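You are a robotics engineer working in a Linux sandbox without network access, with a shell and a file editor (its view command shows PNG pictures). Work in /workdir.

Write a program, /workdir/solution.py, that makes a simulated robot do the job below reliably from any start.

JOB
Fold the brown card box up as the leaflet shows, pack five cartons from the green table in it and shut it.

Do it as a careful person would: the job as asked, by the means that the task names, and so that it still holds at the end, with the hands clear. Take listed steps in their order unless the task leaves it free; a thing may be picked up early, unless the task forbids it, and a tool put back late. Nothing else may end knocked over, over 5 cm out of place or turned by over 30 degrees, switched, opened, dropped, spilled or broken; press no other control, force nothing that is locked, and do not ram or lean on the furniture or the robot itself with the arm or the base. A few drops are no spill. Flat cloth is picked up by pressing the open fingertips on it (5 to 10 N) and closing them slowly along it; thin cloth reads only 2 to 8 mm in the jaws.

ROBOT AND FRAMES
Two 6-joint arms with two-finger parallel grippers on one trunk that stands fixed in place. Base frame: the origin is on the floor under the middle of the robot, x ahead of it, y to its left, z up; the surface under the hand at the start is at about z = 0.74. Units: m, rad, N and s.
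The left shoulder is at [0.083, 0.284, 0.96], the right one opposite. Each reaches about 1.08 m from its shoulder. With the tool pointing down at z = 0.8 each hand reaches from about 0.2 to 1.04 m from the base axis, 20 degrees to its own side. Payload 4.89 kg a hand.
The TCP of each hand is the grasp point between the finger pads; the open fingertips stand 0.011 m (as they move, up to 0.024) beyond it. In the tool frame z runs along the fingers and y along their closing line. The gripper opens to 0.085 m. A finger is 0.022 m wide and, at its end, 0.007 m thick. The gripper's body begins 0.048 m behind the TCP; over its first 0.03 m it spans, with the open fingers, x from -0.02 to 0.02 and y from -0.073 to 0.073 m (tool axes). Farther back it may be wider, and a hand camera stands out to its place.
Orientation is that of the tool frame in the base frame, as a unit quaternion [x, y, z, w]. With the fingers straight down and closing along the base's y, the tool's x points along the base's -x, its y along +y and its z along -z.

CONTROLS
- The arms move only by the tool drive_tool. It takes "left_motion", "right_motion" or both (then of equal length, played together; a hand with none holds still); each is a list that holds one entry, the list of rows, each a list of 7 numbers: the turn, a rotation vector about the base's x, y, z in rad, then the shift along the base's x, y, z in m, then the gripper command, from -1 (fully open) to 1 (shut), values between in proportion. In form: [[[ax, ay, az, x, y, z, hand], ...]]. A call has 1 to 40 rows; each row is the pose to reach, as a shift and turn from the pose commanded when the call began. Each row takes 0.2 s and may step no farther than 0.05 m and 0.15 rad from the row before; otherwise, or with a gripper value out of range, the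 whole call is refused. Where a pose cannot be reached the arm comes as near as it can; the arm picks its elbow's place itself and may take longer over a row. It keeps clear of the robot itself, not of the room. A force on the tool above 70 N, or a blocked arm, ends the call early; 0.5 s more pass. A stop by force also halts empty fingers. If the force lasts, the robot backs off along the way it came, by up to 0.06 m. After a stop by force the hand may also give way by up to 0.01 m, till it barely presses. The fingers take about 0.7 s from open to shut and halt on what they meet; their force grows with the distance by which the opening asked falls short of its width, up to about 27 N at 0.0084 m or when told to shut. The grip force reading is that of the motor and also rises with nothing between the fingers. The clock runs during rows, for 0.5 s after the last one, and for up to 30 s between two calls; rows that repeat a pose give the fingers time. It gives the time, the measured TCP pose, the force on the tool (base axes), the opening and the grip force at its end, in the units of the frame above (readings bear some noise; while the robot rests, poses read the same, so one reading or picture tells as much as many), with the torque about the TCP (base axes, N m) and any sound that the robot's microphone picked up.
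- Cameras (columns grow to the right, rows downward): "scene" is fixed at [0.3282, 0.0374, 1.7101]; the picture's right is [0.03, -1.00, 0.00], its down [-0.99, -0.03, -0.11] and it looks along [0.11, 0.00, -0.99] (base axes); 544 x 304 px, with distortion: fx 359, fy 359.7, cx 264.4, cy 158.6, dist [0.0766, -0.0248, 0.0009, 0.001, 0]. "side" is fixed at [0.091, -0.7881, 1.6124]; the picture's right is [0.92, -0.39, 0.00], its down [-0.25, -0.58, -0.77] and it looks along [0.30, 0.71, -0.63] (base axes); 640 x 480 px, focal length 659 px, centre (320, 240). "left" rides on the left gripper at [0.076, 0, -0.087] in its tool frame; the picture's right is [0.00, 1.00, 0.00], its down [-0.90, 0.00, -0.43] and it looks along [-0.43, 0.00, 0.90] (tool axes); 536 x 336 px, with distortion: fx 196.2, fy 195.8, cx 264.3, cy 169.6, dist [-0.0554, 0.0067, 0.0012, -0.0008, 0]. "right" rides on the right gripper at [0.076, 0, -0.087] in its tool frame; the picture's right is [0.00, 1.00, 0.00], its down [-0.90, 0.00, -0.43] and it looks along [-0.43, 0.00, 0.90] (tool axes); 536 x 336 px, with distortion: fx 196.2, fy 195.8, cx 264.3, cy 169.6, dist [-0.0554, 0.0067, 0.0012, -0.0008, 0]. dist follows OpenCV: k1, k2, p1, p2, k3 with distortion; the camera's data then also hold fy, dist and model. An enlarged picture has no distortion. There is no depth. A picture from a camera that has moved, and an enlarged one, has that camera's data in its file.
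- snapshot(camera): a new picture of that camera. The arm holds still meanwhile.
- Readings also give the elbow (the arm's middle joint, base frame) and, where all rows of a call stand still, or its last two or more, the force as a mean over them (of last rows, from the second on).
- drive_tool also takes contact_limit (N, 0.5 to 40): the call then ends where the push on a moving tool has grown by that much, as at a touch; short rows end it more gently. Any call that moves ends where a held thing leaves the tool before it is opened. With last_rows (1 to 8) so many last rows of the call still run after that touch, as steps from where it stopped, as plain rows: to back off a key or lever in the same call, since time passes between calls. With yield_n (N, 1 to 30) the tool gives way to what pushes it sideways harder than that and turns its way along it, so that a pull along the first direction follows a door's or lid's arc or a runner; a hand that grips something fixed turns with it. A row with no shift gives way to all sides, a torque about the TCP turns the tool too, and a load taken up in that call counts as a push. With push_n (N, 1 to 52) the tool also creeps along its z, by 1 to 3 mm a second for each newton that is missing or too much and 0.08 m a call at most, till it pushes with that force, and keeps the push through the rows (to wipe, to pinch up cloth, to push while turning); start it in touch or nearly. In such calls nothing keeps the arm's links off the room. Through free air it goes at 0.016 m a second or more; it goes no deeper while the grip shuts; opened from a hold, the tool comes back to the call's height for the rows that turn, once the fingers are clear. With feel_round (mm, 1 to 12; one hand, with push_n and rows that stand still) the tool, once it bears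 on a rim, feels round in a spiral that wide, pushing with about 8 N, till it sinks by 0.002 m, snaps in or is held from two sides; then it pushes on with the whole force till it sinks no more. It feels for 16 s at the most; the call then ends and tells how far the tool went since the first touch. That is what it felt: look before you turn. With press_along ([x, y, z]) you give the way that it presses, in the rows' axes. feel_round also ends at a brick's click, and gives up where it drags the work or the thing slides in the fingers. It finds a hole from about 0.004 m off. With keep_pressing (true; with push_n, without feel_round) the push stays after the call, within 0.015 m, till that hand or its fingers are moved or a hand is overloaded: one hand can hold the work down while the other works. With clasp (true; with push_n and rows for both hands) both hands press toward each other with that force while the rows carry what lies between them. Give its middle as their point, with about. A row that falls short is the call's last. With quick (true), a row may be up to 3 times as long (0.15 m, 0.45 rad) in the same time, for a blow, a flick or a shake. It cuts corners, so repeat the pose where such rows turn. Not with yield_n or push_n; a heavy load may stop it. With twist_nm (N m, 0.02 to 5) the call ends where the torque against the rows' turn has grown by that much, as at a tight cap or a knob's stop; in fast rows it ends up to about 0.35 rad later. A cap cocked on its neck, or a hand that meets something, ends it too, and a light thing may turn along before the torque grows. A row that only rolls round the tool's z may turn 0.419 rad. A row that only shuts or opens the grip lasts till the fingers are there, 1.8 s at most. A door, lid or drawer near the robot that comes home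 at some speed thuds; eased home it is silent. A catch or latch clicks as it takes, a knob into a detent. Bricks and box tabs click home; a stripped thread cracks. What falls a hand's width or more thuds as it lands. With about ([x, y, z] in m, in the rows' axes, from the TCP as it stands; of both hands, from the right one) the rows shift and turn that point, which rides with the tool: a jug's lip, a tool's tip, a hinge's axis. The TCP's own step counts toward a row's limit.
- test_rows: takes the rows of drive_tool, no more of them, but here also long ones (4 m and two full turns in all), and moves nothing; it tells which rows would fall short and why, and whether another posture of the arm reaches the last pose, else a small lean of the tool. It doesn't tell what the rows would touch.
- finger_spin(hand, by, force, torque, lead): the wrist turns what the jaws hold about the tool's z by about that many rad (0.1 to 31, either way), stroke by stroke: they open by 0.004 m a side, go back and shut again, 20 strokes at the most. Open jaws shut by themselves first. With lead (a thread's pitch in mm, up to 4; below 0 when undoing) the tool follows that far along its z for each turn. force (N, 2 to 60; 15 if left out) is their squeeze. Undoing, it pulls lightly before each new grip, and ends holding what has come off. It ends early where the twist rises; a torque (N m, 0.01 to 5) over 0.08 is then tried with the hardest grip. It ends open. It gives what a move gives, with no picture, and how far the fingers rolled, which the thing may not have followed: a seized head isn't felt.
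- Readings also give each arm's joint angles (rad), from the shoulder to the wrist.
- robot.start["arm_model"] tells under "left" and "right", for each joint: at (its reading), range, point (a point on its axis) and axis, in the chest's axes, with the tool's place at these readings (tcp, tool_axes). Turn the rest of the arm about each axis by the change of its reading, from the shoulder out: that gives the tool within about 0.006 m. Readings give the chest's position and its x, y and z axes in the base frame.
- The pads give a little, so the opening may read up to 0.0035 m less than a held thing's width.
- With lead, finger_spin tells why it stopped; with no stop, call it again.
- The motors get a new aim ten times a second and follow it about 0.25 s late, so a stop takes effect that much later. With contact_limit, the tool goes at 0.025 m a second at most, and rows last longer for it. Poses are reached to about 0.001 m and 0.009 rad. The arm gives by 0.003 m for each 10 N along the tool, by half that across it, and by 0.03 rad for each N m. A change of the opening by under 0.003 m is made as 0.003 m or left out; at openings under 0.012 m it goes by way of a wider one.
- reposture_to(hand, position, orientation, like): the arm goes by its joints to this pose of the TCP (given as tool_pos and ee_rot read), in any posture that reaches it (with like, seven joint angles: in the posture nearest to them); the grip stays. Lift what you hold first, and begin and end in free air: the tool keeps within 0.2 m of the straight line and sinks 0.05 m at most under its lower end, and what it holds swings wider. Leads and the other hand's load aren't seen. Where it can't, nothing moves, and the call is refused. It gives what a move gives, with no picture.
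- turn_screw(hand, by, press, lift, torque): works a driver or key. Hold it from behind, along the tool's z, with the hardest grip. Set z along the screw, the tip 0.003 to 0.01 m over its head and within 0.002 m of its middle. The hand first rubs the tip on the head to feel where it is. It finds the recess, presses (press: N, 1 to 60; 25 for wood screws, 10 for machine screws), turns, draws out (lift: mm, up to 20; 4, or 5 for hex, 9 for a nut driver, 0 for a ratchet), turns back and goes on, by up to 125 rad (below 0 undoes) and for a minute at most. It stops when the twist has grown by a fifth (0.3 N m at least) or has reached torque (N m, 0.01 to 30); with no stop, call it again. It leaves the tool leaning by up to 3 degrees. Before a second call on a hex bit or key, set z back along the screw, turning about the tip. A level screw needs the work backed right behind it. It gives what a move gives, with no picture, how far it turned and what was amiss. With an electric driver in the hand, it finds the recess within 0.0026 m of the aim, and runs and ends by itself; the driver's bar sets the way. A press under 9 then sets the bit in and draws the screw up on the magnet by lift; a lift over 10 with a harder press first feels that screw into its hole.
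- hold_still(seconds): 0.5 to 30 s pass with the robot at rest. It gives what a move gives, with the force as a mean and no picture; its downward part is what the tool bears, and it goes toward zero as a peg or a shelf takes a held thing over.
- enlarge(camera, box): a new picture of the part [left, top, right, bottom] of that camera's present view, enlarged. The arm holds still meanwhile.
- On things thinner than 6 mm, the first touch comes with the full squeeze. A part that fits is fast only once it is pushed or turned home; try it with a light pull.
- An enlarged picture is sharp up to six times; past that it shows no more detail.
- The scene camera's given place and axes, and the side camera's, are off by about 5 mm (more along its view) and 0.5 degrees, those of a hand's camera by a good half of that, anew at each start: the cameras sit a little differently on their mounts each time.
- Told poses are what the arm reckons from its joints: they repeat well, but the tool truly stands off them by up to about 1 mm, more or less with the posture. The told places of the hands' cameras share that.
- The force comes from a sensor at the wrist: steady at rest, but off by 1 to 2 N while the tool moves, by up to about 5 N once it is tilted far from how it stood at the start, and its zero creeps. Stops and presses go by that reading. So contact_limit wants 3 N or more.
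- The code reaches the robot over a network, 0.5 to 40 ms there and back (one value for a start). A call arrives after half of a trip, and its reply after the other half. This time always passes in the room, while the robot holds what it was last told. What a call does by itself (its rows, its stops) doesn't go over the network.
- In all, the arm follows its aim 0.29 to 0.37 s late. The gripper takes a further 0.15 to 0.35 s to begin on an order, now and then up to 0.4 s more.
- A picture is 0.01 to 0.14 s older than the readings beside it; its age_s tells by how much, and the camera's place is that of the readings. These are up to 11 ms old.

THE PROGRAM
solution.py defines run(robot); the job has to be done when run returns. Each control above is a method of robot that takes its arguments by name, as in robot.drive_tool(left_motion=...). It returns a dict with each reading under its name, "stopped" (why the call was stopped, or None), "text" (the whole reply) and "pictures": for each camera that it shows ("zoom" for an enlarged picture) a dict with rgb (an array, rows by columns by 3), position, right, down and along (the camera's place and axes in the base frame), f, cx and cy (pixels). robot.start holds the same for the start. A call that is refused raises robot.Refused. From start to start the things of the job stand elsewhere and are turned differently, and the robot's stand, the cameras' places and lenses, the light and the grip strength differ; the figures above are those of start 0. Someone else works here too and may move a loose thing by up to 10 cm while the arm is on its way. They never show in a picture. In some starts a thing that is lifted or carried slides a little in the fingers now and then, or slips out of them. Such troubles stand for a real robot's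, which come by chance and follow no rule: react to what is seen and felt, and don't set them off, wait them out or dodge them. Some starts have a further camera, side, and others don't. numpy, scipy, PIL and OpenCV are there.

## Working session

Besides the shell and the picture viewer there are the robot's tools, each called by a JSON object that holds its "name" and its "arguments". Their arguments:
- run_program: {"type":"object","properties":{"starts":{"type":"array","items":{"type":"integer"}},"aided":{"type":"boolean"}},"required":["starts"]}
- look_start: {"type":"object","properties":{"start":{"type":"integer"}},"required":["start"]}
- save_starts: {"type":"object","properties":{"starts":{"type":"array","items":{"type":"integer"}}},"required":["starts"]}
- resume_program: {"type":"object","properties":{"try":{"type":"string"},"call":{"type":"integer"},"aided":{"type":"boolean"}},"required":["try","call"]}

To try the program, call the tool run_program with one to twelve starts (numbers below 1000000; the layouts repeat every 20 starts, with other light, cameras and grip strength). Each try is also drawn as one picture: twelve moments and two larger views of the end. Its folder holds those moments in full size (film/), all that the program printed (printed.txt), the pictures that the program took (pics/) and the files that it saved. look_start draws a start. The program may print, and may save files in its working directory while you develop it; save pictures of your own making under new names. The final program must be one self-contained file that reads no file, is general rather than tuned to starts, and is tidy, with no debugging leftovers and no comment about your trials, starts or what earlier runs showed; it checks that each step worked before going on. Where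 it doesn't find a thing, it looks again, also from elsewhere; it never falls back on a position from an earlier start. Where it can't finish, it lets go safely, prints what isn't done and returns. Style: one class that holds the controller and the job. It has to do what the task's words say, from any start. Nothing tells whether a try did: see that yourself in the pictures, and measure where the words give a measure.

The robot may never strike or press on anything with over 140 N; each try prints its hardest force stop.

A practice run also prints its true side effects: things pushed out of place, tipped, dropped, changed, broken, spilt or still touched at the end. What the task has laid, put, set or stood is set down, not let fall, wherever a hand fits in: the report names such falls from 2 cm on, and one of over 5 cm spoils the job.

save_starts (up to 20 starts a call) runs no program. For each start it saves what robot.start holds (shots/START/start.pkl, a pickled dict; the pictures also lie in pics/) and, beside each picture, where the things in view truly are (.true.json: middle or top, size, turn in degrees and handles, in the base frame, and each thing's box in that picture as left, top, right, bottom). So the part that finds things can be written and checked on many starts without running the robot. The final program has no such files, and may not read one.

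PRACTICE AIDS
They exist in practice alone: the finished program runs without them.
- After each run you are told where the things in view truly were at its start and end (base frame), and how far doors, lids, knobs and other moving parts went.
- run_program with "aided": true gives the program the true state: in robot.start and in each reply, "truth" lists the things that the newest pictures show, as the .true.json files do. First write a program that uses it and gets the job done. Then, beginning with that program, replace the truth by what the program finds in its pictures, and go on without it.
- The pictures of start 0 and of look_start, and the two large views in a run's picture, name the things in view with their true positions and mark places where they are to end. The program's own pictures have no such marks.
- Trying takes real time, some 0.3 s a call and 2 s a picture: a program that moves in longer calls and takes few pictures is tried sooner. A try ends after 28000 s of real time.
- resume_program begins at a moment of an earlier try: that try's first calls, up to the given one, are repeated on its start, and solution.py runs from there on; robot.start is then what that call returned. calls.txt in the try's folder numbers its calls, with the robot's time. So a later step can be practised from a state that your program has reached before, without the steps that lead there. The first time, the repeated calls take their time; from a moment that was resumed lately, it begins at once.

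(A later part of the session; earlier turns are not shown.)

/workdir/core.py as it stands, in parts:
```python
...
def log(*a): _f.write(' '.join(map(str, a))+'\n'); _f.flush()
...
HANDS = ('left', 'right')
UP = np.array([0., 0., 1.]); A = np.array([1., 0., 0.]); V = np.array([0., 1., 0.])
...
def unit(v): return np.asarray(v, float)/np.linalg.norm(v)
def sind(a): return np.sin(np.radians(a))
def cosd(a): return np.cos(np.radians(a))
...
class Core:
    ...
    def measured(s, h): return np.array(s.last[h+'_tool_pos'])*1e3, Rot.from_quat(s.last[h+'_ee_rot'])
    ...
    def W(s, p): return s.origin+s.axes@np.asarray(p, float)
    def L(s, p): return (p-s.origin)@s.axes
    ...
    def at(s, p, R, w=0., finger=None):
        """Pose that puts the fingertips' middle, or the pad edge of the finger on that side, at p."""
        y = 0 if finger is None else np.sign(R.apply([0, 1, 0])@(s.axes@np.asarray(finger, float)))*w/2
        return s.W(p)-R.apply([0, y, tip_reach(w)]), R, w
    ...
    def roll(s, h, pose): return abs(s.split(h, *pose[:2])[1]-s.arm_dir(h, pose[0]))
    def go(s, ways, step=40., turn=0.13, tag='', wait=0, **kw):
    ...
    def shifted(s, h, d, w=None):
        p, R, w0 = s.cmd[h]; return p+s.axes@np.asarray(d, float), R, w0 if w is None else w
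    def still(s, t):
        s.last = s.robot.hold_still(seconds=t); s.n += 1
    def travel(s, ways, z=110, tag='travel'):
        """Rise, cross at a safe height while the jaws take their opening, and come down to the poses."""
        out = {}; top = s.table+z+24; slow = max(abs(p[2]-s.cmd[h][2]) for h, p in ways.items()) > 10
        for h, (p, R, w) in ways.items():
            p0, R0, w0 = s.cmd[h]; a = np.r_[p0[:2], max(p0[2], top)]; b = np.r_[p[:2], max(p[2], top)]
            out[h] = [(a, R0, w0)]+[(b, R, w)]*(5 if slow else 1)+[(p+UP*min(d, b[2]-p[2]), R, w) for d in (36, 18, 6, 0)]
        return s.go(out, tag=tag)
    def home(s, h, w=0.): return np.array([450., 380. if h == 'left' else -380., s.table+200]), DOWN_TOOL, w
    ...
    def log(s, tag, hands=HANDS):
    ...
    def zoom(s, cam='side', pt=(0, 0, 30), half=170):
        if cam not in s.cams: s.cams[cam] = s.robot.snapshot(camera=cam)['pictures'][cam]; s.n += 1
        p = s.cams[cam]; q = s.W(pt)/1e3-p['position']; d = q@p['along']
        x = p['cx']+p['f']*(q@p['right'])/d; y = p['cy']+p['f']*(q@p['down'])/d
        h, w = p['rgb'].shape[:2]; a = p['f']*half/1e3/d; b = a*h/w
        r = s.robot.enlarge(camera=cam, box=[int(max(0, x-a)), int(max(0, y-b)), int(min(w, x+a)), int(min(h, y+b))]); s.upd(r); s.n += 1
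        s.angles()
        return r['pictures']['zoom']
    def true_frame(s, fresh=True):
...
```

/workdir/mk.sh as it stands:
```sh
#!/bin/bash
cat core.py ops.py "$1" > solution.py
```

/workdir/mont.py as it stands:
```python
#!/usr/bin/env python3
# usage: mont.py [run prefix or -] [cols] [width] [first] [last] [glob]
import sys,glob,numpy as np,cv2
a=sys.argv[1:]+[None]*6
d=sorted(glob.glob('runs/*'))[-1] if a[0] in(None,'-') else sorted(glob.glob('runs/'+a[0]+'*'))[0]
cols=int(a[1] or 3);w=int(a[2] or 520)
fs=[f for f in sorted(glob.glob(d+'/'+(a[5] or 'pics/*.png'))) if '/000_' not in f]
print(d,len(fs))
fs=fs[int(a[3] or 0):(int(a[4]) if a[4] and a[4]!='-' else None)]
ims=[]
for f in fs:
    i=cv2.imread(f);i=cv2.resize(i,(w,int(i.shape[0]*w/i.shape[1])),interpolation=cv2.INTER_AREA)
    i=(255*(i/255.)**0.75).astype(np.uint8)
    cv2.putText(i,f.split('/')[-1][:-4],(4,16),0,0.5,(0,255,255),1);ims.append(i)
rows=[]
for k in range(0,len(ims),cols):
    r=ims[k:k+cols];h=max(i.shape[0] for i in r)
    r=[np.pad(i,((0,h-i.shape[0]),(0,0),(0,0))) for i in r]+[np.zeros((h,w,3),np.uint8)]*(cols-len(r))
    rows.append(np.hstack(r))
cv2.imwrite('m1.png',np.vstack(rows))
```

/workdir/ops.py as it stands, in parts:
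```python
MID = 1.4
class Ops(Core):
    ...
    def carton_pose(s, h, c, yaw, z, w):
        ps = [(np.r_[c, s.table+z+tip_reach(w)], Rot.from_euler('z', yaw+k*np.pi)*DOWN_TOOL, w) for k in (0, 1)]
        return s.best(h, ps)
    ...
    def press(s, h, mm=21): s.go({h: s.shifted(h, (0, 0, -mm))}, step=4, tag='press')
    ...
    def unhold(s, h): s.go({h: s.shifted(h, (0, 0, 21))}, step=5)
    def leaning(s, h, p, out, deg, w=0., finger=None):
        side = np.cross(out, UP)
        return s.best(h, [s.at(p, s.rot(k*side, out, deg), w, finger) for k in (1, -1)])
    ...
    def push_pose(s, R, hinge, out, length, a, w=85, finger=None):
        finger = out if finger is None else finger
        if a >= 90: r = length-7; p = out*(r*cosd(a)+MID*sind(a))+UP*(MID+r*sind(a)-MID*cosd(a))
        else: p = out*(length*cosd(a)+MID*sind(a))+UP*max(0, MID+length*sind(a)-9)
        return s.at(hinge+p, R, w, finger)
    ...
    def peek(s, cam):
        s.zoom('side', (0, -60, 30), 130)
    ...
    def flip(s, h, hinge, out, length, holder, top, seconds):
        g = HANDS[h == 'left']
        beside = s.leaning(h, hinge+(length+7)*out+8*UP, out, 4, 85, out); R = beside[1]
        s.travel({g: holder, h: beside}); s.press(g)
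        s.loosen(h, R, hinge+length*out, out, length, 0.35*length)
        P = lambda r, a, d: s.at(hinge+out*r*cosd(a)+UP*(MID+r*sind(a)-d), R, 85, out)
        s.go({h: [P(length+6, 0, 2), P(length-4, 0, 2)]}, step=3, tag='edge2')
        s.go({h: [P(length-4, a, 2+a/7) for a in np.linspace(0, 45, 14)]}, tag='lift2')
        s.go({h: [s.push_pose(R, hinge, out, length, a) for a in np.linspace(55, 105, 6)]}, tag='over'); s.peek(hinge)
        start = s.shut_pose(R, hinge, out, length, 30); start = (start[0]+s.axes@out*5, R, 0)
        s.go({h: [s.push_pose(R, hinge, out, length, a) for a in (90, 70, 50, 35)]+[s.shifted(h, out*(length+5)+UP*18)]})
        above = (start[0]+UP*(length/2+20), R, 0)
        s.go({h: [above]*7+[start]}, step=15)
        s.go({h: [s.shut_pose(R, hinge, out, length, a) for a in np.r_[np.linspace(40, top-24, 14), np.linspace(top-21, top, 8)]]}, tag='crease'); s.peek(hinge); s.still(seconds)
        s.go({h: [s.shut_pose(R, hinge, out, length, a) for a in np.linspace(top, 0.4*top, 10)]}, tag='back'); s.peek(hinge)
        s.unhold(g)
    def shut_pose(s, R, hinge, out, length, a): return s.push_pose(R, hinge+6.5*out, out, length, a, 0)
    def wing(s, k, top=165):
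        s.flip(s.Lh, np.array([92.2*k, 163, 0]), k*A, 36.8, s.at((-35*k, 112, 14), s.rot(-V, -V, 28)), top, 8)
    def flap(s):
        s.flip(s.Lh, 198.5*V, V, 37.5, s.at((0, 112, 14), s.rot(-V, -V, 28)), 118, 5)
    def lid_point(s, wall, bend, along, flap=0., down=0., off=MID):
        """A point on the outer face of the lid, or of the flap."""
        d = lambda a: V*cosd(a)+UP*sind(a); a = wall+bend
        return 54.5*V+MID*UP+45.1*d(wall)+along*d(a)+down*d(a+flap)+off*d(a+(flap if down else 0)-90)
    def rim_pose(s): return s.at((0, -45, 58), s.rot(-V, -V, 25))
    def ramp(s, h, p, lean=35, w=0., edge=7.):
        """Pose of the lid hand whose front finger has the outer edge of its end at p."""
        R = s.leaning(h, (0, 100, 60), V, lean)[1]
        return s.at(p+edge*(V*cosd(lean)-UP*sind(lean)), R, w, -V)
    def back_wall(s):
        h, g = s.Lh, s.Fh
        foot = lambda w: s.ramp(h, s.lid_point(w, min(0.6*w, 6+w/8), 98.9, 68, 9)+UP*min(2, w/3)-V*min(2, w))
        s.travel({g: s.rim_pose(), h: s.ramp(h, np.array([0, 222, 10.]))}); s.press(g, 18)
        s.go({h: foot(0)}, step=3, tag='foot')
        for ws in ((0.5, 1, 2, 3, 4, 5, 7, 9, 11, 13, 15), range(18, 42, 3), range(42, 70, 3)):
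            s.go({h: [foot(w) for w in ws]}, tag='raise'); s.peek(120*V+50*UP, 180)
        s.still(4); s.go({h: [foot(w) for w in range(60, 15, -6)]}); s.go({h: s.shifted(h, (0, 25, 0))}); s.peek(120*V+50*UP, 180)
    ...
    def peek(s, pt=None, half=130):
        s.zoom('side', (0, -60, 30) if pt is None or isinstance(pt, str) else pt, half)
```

View /workdir/m1.png

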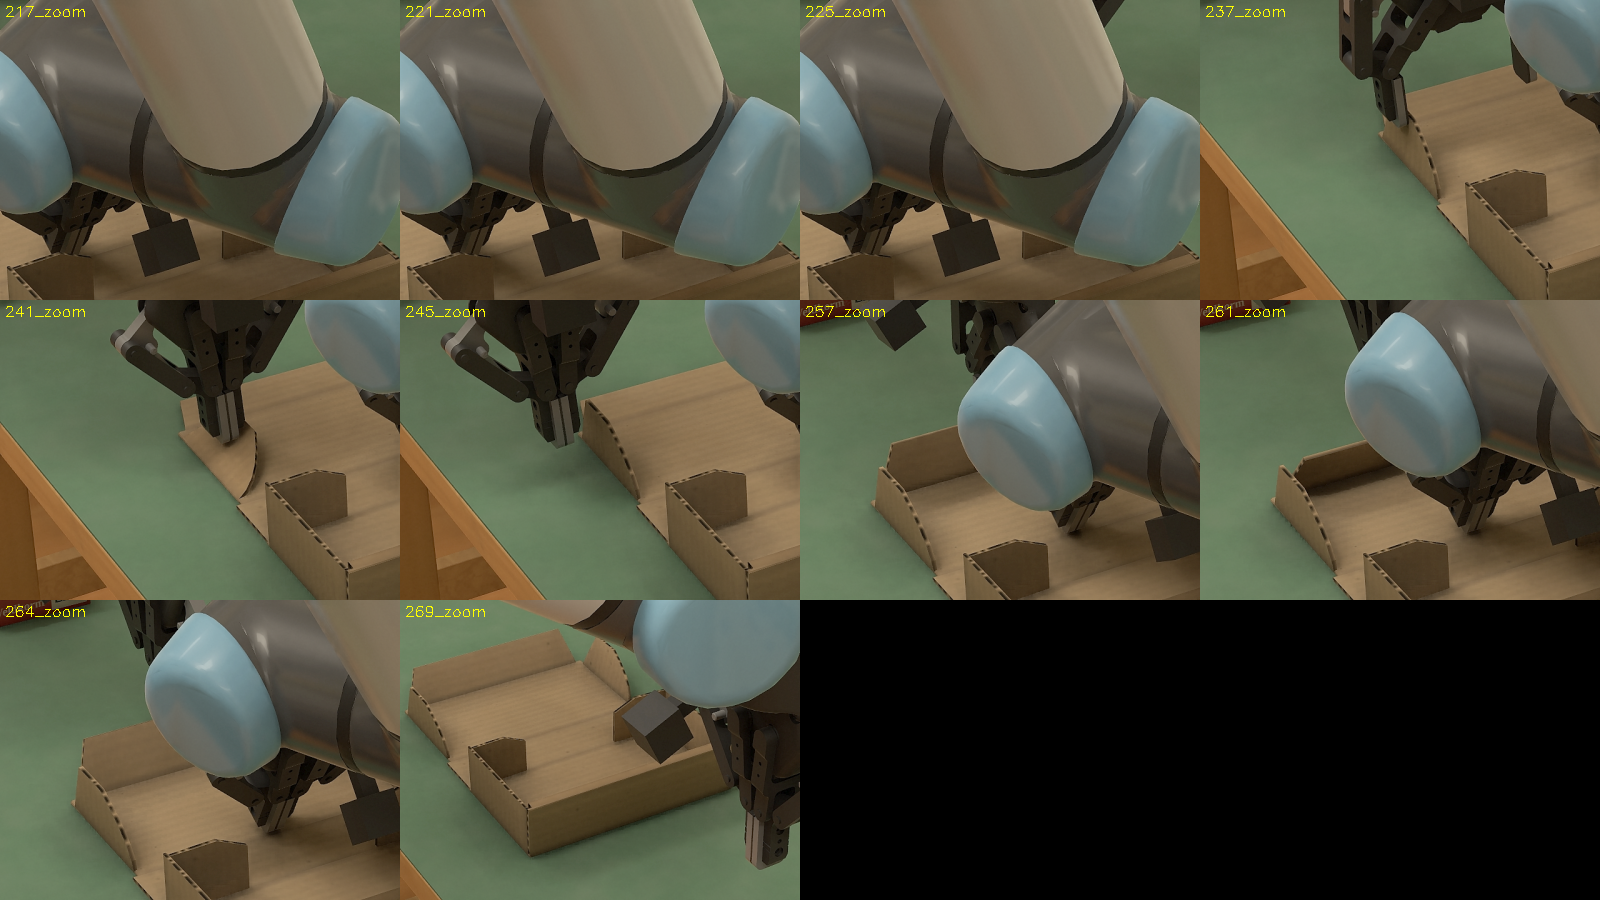

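```bash
cd /workdir
python3 - <<'E'
s=open('ops.py').read()
i=s.index("        s.go({h: [s.push_pose(R, hinge, out, length, a) for a in np.linspace(55, 105, 6)]}"); j=s.index("    def wing(s")
s=s[:i]+'''        s.go({h: [s.push_pose(R, hinge, out, length, a, 40) for a in np.linspace(52, 92, 7)]}, tag='over')
        start = s.ball_pose(R, hinge+8*out, out, length-9, 36); above = (np.r_[start[0][:2], s.table+length+32], R, 0)
        s.go({h: [s.shifted(h, out*length*0.6), s.shifted(h, out*length*0.9+UP*16)]}, step=10)
        s.go({h: [above]*5+[start]}, step=15)
        s.go({h: [s.ball_pose(R, hinge, out, length-9, a) for a in np.r_[np.linspace(40, top-24, 14), np.linspace(top-21, top, 8)]]}, tag='crease'); s.peek(hinge); s.still(seconds)
        s.go({h: [s.ball_pose(R, hinge, out, length-9+min(5, (top-a)/6), a) for a in np.linspace(top, 100, 7)]+[s.at(hinge+out*20+UP*(length+8), R)]}, step=8, tag='back'); s.peek(hinge)
        s.unhold(g)
    def ball(s, p, normal, R, w=0., finger=None):
        """Pose in which the fingers' rounded end touches a face at p."""
        return s.at(p+7.2*normal+7*R.apply(UP)@s.axes, R, w, finger)
    def ball_pose(s, R, hinge, out, r, a):
        normal = out*sind(a)-UP*cosd(a)
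        return s.ball(hinge+MID*UP+r*(out*cosd(a)+UP*sind(a))+MID*normal, normal, R)
'''+s[j:]
s=s.replace("""        foot = lambda w: s.ramp(h, s.lid_point(w, min(0.6*w, 6+w/8), 98.9, 68, 9)+UP*min(2, w/3)-V*min(2, w))
        s.travel({g: s.rim_pose(), h: s.ramp(h, np.array([0, 222, 10.]))}); s.press(g, 18)""",
"""        R = s.leaning(h, (0, 100, 60), V, 35)[1]
        def foot(w):
            b = min(0.6*w, 6+w/8); a = w+b+68
            return s.ball(s.lid_point(w, b, 98.9, 68, 12)+UP*min(2, w/3)-V*min(2, w), V*sind(a)-UP*cosd(a), R)
        s.travel({g: s.rim_pose(), h: s.at((0, 222, 7), R)}); s.press(g, 18)""")
open('ops.py','w').write(s)
E
cat > e13.py <<'E'
def run(robot):
    s = Ops(robot); s.true_frame()
    s.wing(1); s.wing(-1); s.flap(); s.back_wall(); s.unhold(s.Fh)
    s.travel({h:s.home(h) for h in HANDS}, z=170); s.true_frame(); s.zoom()
    P=[((420,420),0),((540,420),0),((660,420),0),((420,-481),0),((602,-372),-33)]
    yaw=np.arctan2(s.axes[1,1],s.axes[0,1])
    for (c,y),a in zip(P,(-64,-32,0,32,64)):
        h='left' if c[1]>0 else 'right'; c=np.array(c,float); y=np.radians(y); c2=s.W((a,4,0))[:2]
        s.travel({h: s.carton_pose(h, c, y, 45, 50), HANDS[h=='left']: s.home(HANDS[h=='left'])}, z=170)
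        s.go({h: s.carton_pose(h, c, y, 10, 50)}, step=15)
        s.go({h: s.carton_pose(h, c, y, 10, 21)}, wait=1.0, tag='grip'); log('grip force', s.last[h+'_grip_force'])
        s.travel({h: s.carton_pose(h, c2, yaw, 40, 21)}, z=170)
        s.go({h: s.carton_pose(h, c2, yaw, 13.3, 21)}, step=4, tag='set')
        s.go({h: s.shifted(h, (0, 0, 0), 26)}, wait=0.8); s.go({h: s.shifted(h, (0, 0, 70))}, step=15)
    s.travel({h:s.home(h) for h in HANDS}, z=170); s.true_frame(); s.zoom()
E
./mk.sh e13.py
```

```text
(no output)
```

{"name": "resume_program", "arguments": {"try": "027_start14", "call": 162, "aided": true}}

```text
start 14: the program ran to its end; ended at 625 s after 108 calls; force stops 0; side effects: none; picture: runs/029_start14/film.png
truly, at the start (base frame, m): brown card box middle [0.545, -0.071, 0.741], turned -86.0 degrees; carton middle [0.485, 0.217, 0.751], turned -31.0 degrees; brown card box inside top [0.546, -0.071, 0.743], turned -86.0 degrees; carton middle [0.656, 0.24, 0.751], turned -30.0 degrees; carton middle [0.602, -0.372, 0.751], turned -33.0 degrees; carton middle [0.624, -0.258, 0.751], turned 27.0 degrees; carton middle [0.653, 0.136, 0.751], turned -16.0 degrees; brown card box left side middle [0.537, 0.047, 0.741], turned to 0.0 degrees (shut 90.0, open 0.0); brown card box left back ear middle [0.613, 0.052, 0.741], turned to 0.0 degrees (shut 90.0, open 0.0); brown card box left front ear middle [0.457, 0.042, 0.741], turned to -0.0 degrees (shut 90.0, open 0.0); brown card box left lid wing middle [0.689, 0.046, 0.741], turned to 0.0 degrees (shut 90.0, open 0.0); brown card box back wall middle [0.622, -0.066, 0.741], turned to -0.0 degrees (shut 90.0, open 0.0); brown card box front wall middle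 [0.467, -0.076, 0.741], turned to -0.0 degrees (shut 90.0, open 0.0); brown card box right back ear middle [0.629, -0.185, 0.741], turned to 0.0 degrees (shut 90.0, open 0.0); brown card box wall top middle [0.442, -0.078, 0.741], turned to -0.0 degrees (shut 90.0, open 0.0); brown card box right lid wing middle [0.703, -0.169, 0.741], turned to 0.0 degrees (shut 90.0, open 0.0)
truly, at the end (base frame, m): brown card box middle [0.537, -0.04, 0.741], turned -1.0 degrees; carton middle [0.568, -0.036, 0.754], turned 89.0 degrees; brown card box inside top [0.537, -0.038, 0.743], turned -1.0 degrees; carton middle [0.473, -0.035, 0.754], turned -91.0 degrees; carton middle [0.506, -0.035, 0.754], turned -90.0 degrees; carton middle [0.538, -0.036, 0.754], turned -91.0 degrees; carton middle [0.603, -0.037, 0.754], turned 88.0 degrees; brown card box lid flap middle [0.541, 0.177, 0.744], turned to 7.6 degrees (shut 90.0, open 0.0); brown card box left lid wing middle [0.432, 0.114, 0.743], turned to 6.0 degrees (shut 90.0, open 0.0); brown card box wall top middle [0.536, -0.092, 0.787], turned to 85.2 degrees (shut 90.0, open 0.0); brown card box front wall middle [0.536, -0.095, 0.764], turned to 89.4 degrees (shut 90.0, open 0.0); brown card box lid middle [0.54, 0.109, 0.742], turned to -0.1 degrees (shut 90.0, open 0.0); brown card box inner wall middle [0.536, -0.088, 0.765], turned to 93.8 degrees (shut 90.0, open 0.0); brown card box left side middle [0.441, -0.038, 0.764], turned to 89.2 degrees (shut 90.0, open 0.0); brown card box right lid wing middle [0.648, 0.11, 0.745], turned to 10.7 degrees (shut 90.0, open 0.0); brown card box back wall middle [0.539, 0.037, 0.742], turned to 0.1 degrees (shut 90.0, open 0.0)
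truly, parts that move: brown card box left side turns from 90 (shut) to 0 (open) degrees: 0 at the start, 0 to 89.3 on the way, 89.2 at the end; brown card box left back ear turns from 90 (shut) to 0 (open) degrees: 0 at the start, 0 to 88.8 on the way, 88.7 at the end; brown card box left front ear turns from 90 (shut) to 0 (open) degrees: -0 at the start, -0 to -0 on the way, -0 at the end; brown card box left lid wing turns from 90 (shut) to 0 (open) degrees: 0 at the start, 0 to 26.5 on the way, 6 at the end; brown card box back wall turns from 90 (shut) to 0 (open) degrees: -0 at the start, -0.2 to 0.4 on the way, 0.1 at the end; brown card box front wall turns from 90 (shut) to 0 (open) degrees: -0 at the start, -0 to 89.4 on the way, 89.4 at the end; brown card box right back ear turns from 90 (shut) to 0 (open) degrees: 0 at the start, 0 to 88 on the way, 87.9 at the end; brown card box wall top turns from 90 (shut) to 0 (open) degrees: -0 at the start, -0 to 85.2 on the way, 85.2 at the end
```

```bash
cd /workdir; ./lg | grep -v -e edge -e lifted -e 'press |' -e '[0-9]  |' | cut -c1-200; ./mont.py - 4 400 5 - 'pics/*zoom.png'
```

```text
frame [535.7 -40.3] 89.25
#2 t=361 travel |l [93 163 11] F[0.7 -0.4 0.6] w84.7 |r [-35 111 14] F[1.4 -1.2 0.2] w0.0
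#9 t=378 lift2 |l [77 163 24] e[3.6 -0.3 4.6] F[11.5 0.8 5.5] w85.5 |r F[-6 -5 33]
#10 t=381 over |l [72 162 33] F[1.6 -0.4 0.5] w40.3 |r F[-6 -4 33]
#13 t=390 crease |l [67 163 10] F[1.7 -0.8 0.9] w0.0 |r F[-5 -4 32]
     ('[0 0 2]', -1.0, 0) iw=94 lbe=89 ls=89 rbe=88 rlw=11
#17 t=401 back |l [112 163 45] F[0.9 -1.3 0.2] w0.0 |r F[-5 -4 32]
     ('[0 0 2]', -1.0, 0) iw=94 lbe=89 ls=89 rbe=88 rlw=11
#20 t=407 travel |l [-93 163 11] F[1.0 -0.3 1.0] w84.7 |r [35 112 14] F[0.8 -1.4 0.2] w0.0
#27 t=424 lift2 |l [-78 163 19] e[-4.5 0.5 -0.1] F[-12.3 1.5 2.4] w85.5 |r F[2 -2 28]
#28 t=426 over |l [-73 163 33] F[0.5 0.2 0.3] w40.3 |r F[1 -2 29]
#31 t=435 crease |l [-67 163 10] F[0.3 -0.3 0.4] w0.0 |r F[1 -2 30]
     ('[2 1 2]', -1.0, 0) iw=94 lbe=89 llw=6 rbe=88 rlw=11 rs=89
#34 t=446 back |l [-112 162 45] F[1.1 0.1 0.2] w0.0 |r F[2 -2 29]
     ('[2 1 2]', -1.0, 0) iw=94 lbe=89 llw=6 rbe=88 rlw=11 rs=89
#37 t=454 travel |l [1 201 10] F[0.8 -0.3 0.6] w84.7 |r [-0 112 14] F[0.6 -0.7 0.1] w0.0
#44 t=471 lift2 |l [0 186 22] e[0.2 5.5 2.0] F[-0.8 17.0 4.6] w85.5 |r F[-3 -10 32]
#45 t=473 over |l [0 179 34] F[1.0 -0.2 -0.3] w39.9 |r F[-3 -9 32]
#48 t=482 crease |l [-0 192 24] F[0.6 -0.1 0.3] w0.0 |r F[-3 -9 32]
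     ('[1 -1 2]', -1.0, 0) lbe=89 llw=6 ls=89 flap=8 rbe=88 rlw=11 rs=89
#51 t=490 back |l [-0 219 46] F[1.2 -1.1 0.0] w0.0 |r F[-3 -9 32]
     ('[1 -1 2]', -1.0, 0) lbe=89 llw=6 ls=89 flap=8 rbe=88 rlw=11 rs=89
#54 t=495 travel |l [1 222 7] F[0.4 -0.8 0.9] w0.0 |r [-0 -45 58] F[1.5 -0.4 1.3] w0.0
#56 t=499 foot |l [-0 208 6] e[-0.2 1.3 2.1] F[0.1 2.6 4.7] w0.0 |r F[-4 -2 30]
#57 t=502 raise |l [0 191 60] F[0.1 -0.3 -1.5] w0.0 |r F[-4 -1 30]
     ('[1 0 2]', -1.0, 0) fw=89 iw=94 lbe=89 ls=89 flap=8 rbe=88 rs=89 wt=85
#59 t=504 raise |l [0 149 117] F[0.0 -0.2 -1.5] w0.0 |r F[-4 -1 29]
     ('[2 0 2]', -1.0, 0) fw=89 iw=94 lbe=89 ls=89 flap=8 rbe=88 rs=89 wt=85
#61 t=506 raise |l [-0 69 152] F[0.0 -0.2 -1.2] w0.0 |r F[-4 -1 30]
     ('[2 0 2]', -1.0, 0) fw=89 iw=94 lbe=89 ls=89 rbe=88 rs=89 wt=85
     ('[2 0 2]', -1.0, 0) fw=89 iw=94 lbe=89 ls=89 flap=8 rbe=88 rs=89 wt=85
#68 t=520 travel |l [-91 419 176] F[1.1 -0.4 0.1] w0.0 |r [-81 -341 176] F[0.4 -0.6 0.2] w0.0
frame [537.2 -39.8] 88.94
     ('[-0 -0 2]', -1.0, 0) fw=89 iw=94 llw=6 ls=89 flap=8 rlw=11 wt=85
#71 t=524 travel |l [-125 458 45] F[1.2 -0.5 0.7] w50.5 |r [-81 -342 176] F[0.4 -0.8 0.5] w0.0
#73 t=527 grip |l [-126 458 10] F[0.7 -0.2 0.2] w22.8
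grip force 7.9
#74 t=532 travel |l [-64 4 40] F[1.0 -0.4 0.5] w22.8
#75 t=534 set |l [-64 4 13] F[0.9 -0.6 0.1] w22.8
#78 t=543 travel |l [-5 460 45] F[0.8 -0.3 0.5] w50.5 |r [-81 -342 176] F[0.1 -0.3 -0.4] w0.0
#80 t=546 grip |l [-5 459 10] F[0.9 -0.2 0.1] w22.8
grip force 8.4
#81 t=551 travel |l [-31 4 40] F[0.9 -0.2 0.3] w22.8
#82 t=553 set |l [-30 4 20] e[1.8 -0.2 6.7] F[0.9 2.0 15.7] w22.8
#85 t=563 travel |l [114 462 45] F[0.9 -0.3 0.6] w50.5 |r [-81 -342 176] F[0.6 -0.4 -0.5] w0.0
#87 t=566 grip |l [115 462 10] F[1.3 -0.3 -0.2] w22.8
grip force 8.1
#88 t=572 travel |l [0 4 41] F[1.1 -0.4 -0.1] w22.8
#89 t=574 set |l [1 4 20] e[1.1 -0.3 7.0] F[1.3 1.6 14.1] w22.8
#92 t=584 travel |l [-95 418 176] F[1.2 -0.6 0.1] w0.0 |r [-109 -443 45] F[0.8 -0.7 0.3] w50.2
#94 t=587 grip |r [-109 -443 11] F[1.4 -0.4 0.3] w22.8
grip force 4.9
#95 t=592 travel |r [32 4 41] F[0.8 -0.6 0.9] w22.8
#96 t=594 set |r [33 4 19] e[1.0 -0.3 6.1] F[0.5 -2.2 14.8] w22.8
#99 t=605 travel |l [-95 418 176] F[0.8 -0.5 0.1] w0.0 |r [71 -331 46] F[1.2 -0.7 -0.1] w50.5
#101 t=608 grip |r [71 -331 11] F[1.8 -0.5 -0.5] w22.8
grip force 7.8
#102 t=614 travel |r [64 4 40] F[0.4 0.5 0.2] w22.8
#103 t=616 set |r [65 3 19] e[0.9 -0.7 6.1] F[1.0 -2.2 11.2] w22.8
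#106 t=625 travel |l [-95 418 176] F[0.6 -0.7 0.0] w0.0 |r [-81 -342 177] F[0.8 0.0 0.2] w0.0
frame [537.2 -39.8] 88.94
     ('[-0 -0 1]', -1.0, 0) fw=89 iw=94 llw=6 ls=89 flap=8 rlw=11 wt=85
runs/029_start14 13
```

View /workdir/m1.png

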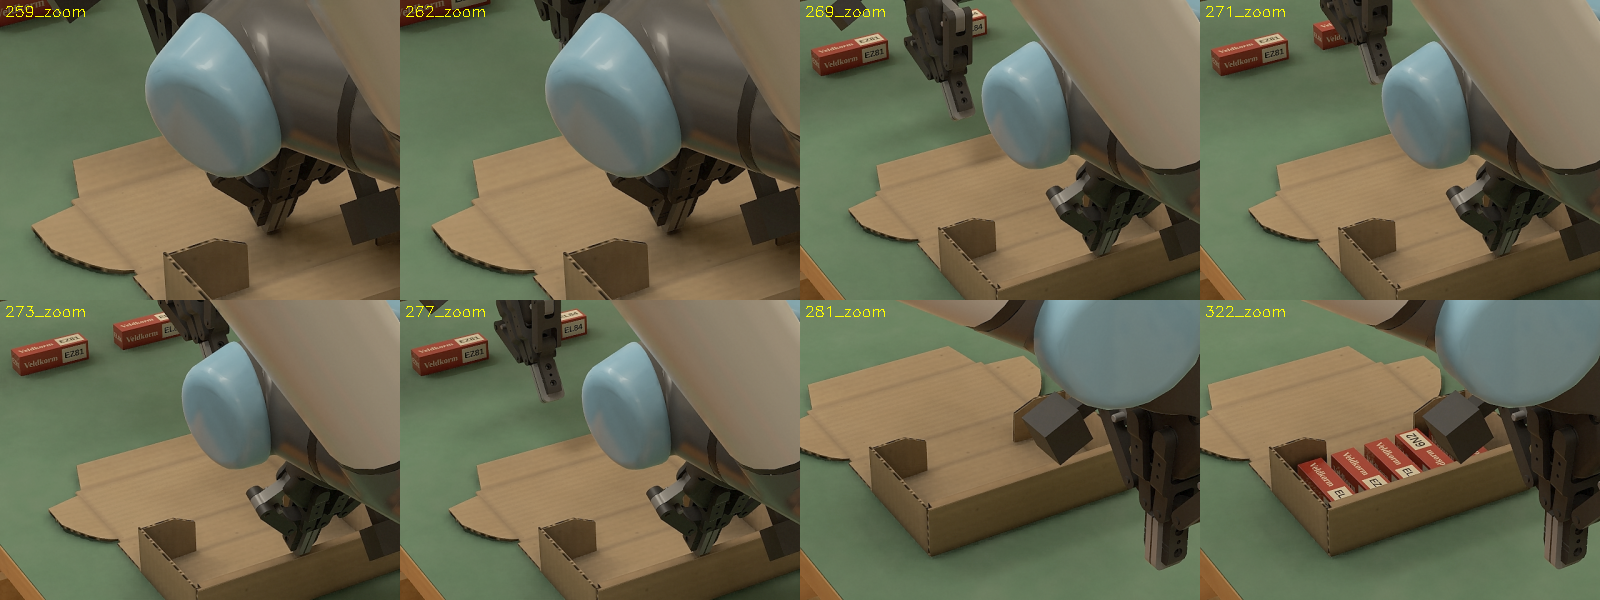

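```bash
cd /workdir
cat > e14.py <<'E'
def run(robot):
    s = Ops(robot); s.true_frame()
    c = s.robot.snapshot(camera='side')['pictures']['side']; s.cams['side']=c
    p=np.array([450.,-200,1000]); al=unit(p/1e3-c['position']); y=unit(np.cross(al,UP)); z=np.cross(al,y); z*=-np.sign(z[2])
    out={}
    for name,Rm,w in (('y0',np.array([np.cross(y,z),y,z]).T,0),('y23',np.array([np.cross(y,z),y,z]).T,23)):
        R=Rot.from_matrix(Rm)
        if s.roll('right',(p,R))>2.6: R=R*Rot.from_euler('z',np.pi)
        s.go({'right':(p,R,w)},wait=1.5)
        for half in (45,110):
            im=s.zoom('side',s.L(p-R.apply(UP)*(0 if half<50 else 30)),half); out[name,half]=(im,s.measured('right'),s.last['right_gripper_width'])
    R=R*Rot.from_euler('z',np.pi/2*(1 if s.roll('right',(p,R*Rot.from_euler('z',np.pi/2)))<2.6 else -1))
    s.go({'right':(p,R,0)},wait=1.5)
    for half in (45,170):
        im=s.zoom('side',s.L(p-R.apply(UP)*(0 if half<50 else 60)),half); out['x',half]=(im,s.measured('right'),0)
    pickle.dump(out,open('fing.pkl','wb'))
E
./mk.sh e14.py
```

```text
(no output)
```

{"name": "resume_program", "arguments": {"try": "027_start14", "call": 162, "aided": true}}

```text
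start 14: the program ran to its end; ended at 374 s after 12 calls; force stops 0; side effects: none; picture: runs/030_start14/film.png
truly, at the start (base frame, m): brown card box middle [0.545, -0.071, 0.741], turned -86.0 degrees; carton middle [0.485, 0.217, 0.751], turned -31.0 degrees; brown card box inside top [0.546, -0.071, 0.743], turned -86.0 degrees; carton middle [0.656, 0.24, 0.751], turned -30.0 degrees; carton middle [0.602, -0.372, 0.751], turned -33.0 degrees; carton middle [0.624, -0.258, 0.751], turned 27.0 degrees; carton middle [0.653, 0.136, 0.751], turned -16.0 degrees; brown card box left side middle [0.537, 0.047, 0.741], turned to 0.0 degrees (shut 90.0, open 0.0); brown card box left back ear middle [0.613, 0.052, 0.741], turned to 0.0 degrees (shut 90.0, open 0.0); brown card box left front ear middle [0.457, 0.042, 0.741], turned to -0.0 degrees (shut 90.0, open 0.0); brown card box left lid wing middle [0.689, 0.046, 0.741], turned to 0.0 degrees (shut 90.0, open 0.0); brown card box back wall middle [0.622, -0.066, 0.741], turned to -0.0 degrees (shut 90.0, open 0.0); brown card box front wall middle [0.467, -0.076, 0.741], turned to -0.0 degrees (shut 90.0, open 0.0); brown card box right back ear middle [0.629, -0.185, 0.741], turned to 0.0 degrees (shut 90.0, open 0.0); brown card box wall top middle [0.442, -0.078, 0.741], turned to -0.0 degrees (shut 90.0, open 0.0); brown card box right lid wing middle [0.703, -0.169, 0.741], turned to 0.0 degrees (shut 90.0, open 0.0)
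truly, at the end (base frame, m): brown card box middle [0.536, -0.04, 0.742], turned -1.0 degrees; carton middle [0.42, -0.481, 0.751], turned 0.0 degrees; brown card box inside top [0.536, -0.038, 0.743], turned -1.0 degrees; carton middle [0.42, 0.42, 0.751], turned 0.0 degrees; carton middle [0.54, 0.42, 0.751], turned 0.0 degrees; carton middle [0.66, 0.42, 0.751], turned 0.0 degrees; carton middle [0.602, -0.372, 0.751], turned -33.0 degrees; brown card box wall top middle [0.535, -0.092, 0.787], turned to 85.2 degrees (shut 90.0, open 0.0); brown card box front wall middle [0.535, -0.095, 0.764], turned to 89.4 degrees (shut 90.0, open 0.0); brown card box inner wall middle [0.535, -0.088, 0.765], turned to 93.8 degrees (shut 90.0, open 0.0); brown card box left side middle [0.439, -0.039, 0.764], turned to 89.3 degrees (shut 90.0, open 0.0); brown card box lid flap middle [0.539, 0.177, 0.741], turned to -0.0 degrees (shut 90.0, open 0.0); brown card box left back ear middle [0.465, 0.013, 0.764], turned to 88.8 degrees (shut 90.0, open 0.0); brown card box left lid wing middle [0.43, 0.113, 0.742], turned to 0.1 degrees (shut 90.0, open 0.0); brown card box right side middle [0.632, -0.042, 0.764], turned to 89.3 degrees (shut 90.0, open 0.0); brown card box lid middle [0.538, 0.109, 0.741], turned to 0.0 degrees (shut 90.0, open 0.0)
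truly, parts that move: brown card box left side turns from 90 (shut) to 0 (open) degrees: 0 at the start, 0 to 89.3 on the way, 89.3 at the end; brown card box left back ear turns from 90 (shut) to 0 (open) degrees: 0 at the start, 0 to 88.8 on the way, 88.8 at the end; brown card box left front ear turns from 90 (shut) to 0 (open) degrees: -0 at the start, -0 to -0 on the way, -0 at the end; brown card box left lid wing turns from 90 (shut) to 0 (open) degrees: 0 at the start, 0 to 0.1 on the way, 0.1 at the end; brown card box back wall turns from 90 (shut) to 0 (open) degrees: -0 at the start, -0 to -0 on the way, -0 at the end; brown card box front wall turns from 90 (shut) to 0 (open) degrees: -0 at the start, -0 to 89.4 on the way, 89.4 at the end; brown card box right back ear turns from 90 (shut) to 0 (open) degrees: 0 at the start, 0 to 0 on the way, 0 at the end; brown card box wall top turns from 90 (shut) to 0 (open) degrees: -0 at the start, -0 to 85.2 on the way, 85.2 at the end
```

```bash
cd /workdir && ./lg | tail -5 | cut -c1-200; python3 - <<'E'
import pickle,glob,numpy as np,cv2
o=pickle.load(open(glob.glob('runs/030*/**/fing.pkl',recursive=True)[0],'rb'))
ims=[]
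for k,(im,(p,R),w) in o.items():
    d=(p/1e3-im['position'])@im['along']; sc=im['f']/d/1e3
    i=(255*(im['rgb'][...,::-1]/255.)**0.55).astype(np.uint8).copy()
    st=5 if k[1]<50 else 20
    for x in np.arange(0,640,st*sc): cv2.line(i,(int(x),0),(int(x),8),(0,255,255))
    for x in np.arange(0,480,st*sc): cv2.line(i,(0,int(x)),(8,int(x)),(0,255,255))
    cv2.putText(i,f'{k} {sc:.2f}px/mm w{w*1e3:.1f}',(14,28),0,0.6,(0,255,255),1); ims.append(i)
cv2.imwrite('m1.png',np.vstack([np.hstack(ims[0::2]),np.hstack(ims[1::2])]))
E
```

```text
     ('[0 0 2]', -1.0, 0) fw=89 iw=94 lbe=89 ls=89 rs=89 wt=85
     ('[0 0 2]', -1.0, 0) fw=89 iw=94 lbe=89 ls=89 rs=89 wt=85
#9 t=374  |r [-89 -171 240] F[0.4 0.2 0.4] w0.0
     ('[0 0 2]', -1.0, 0) fw=89 iw=94 lbe=89 ls=89 rs=89 wt=85
     ('[0 0 2]', -1.0, 0) fw=89 iw=94 lbe=89 ls=89 rs=89 wt=85
```

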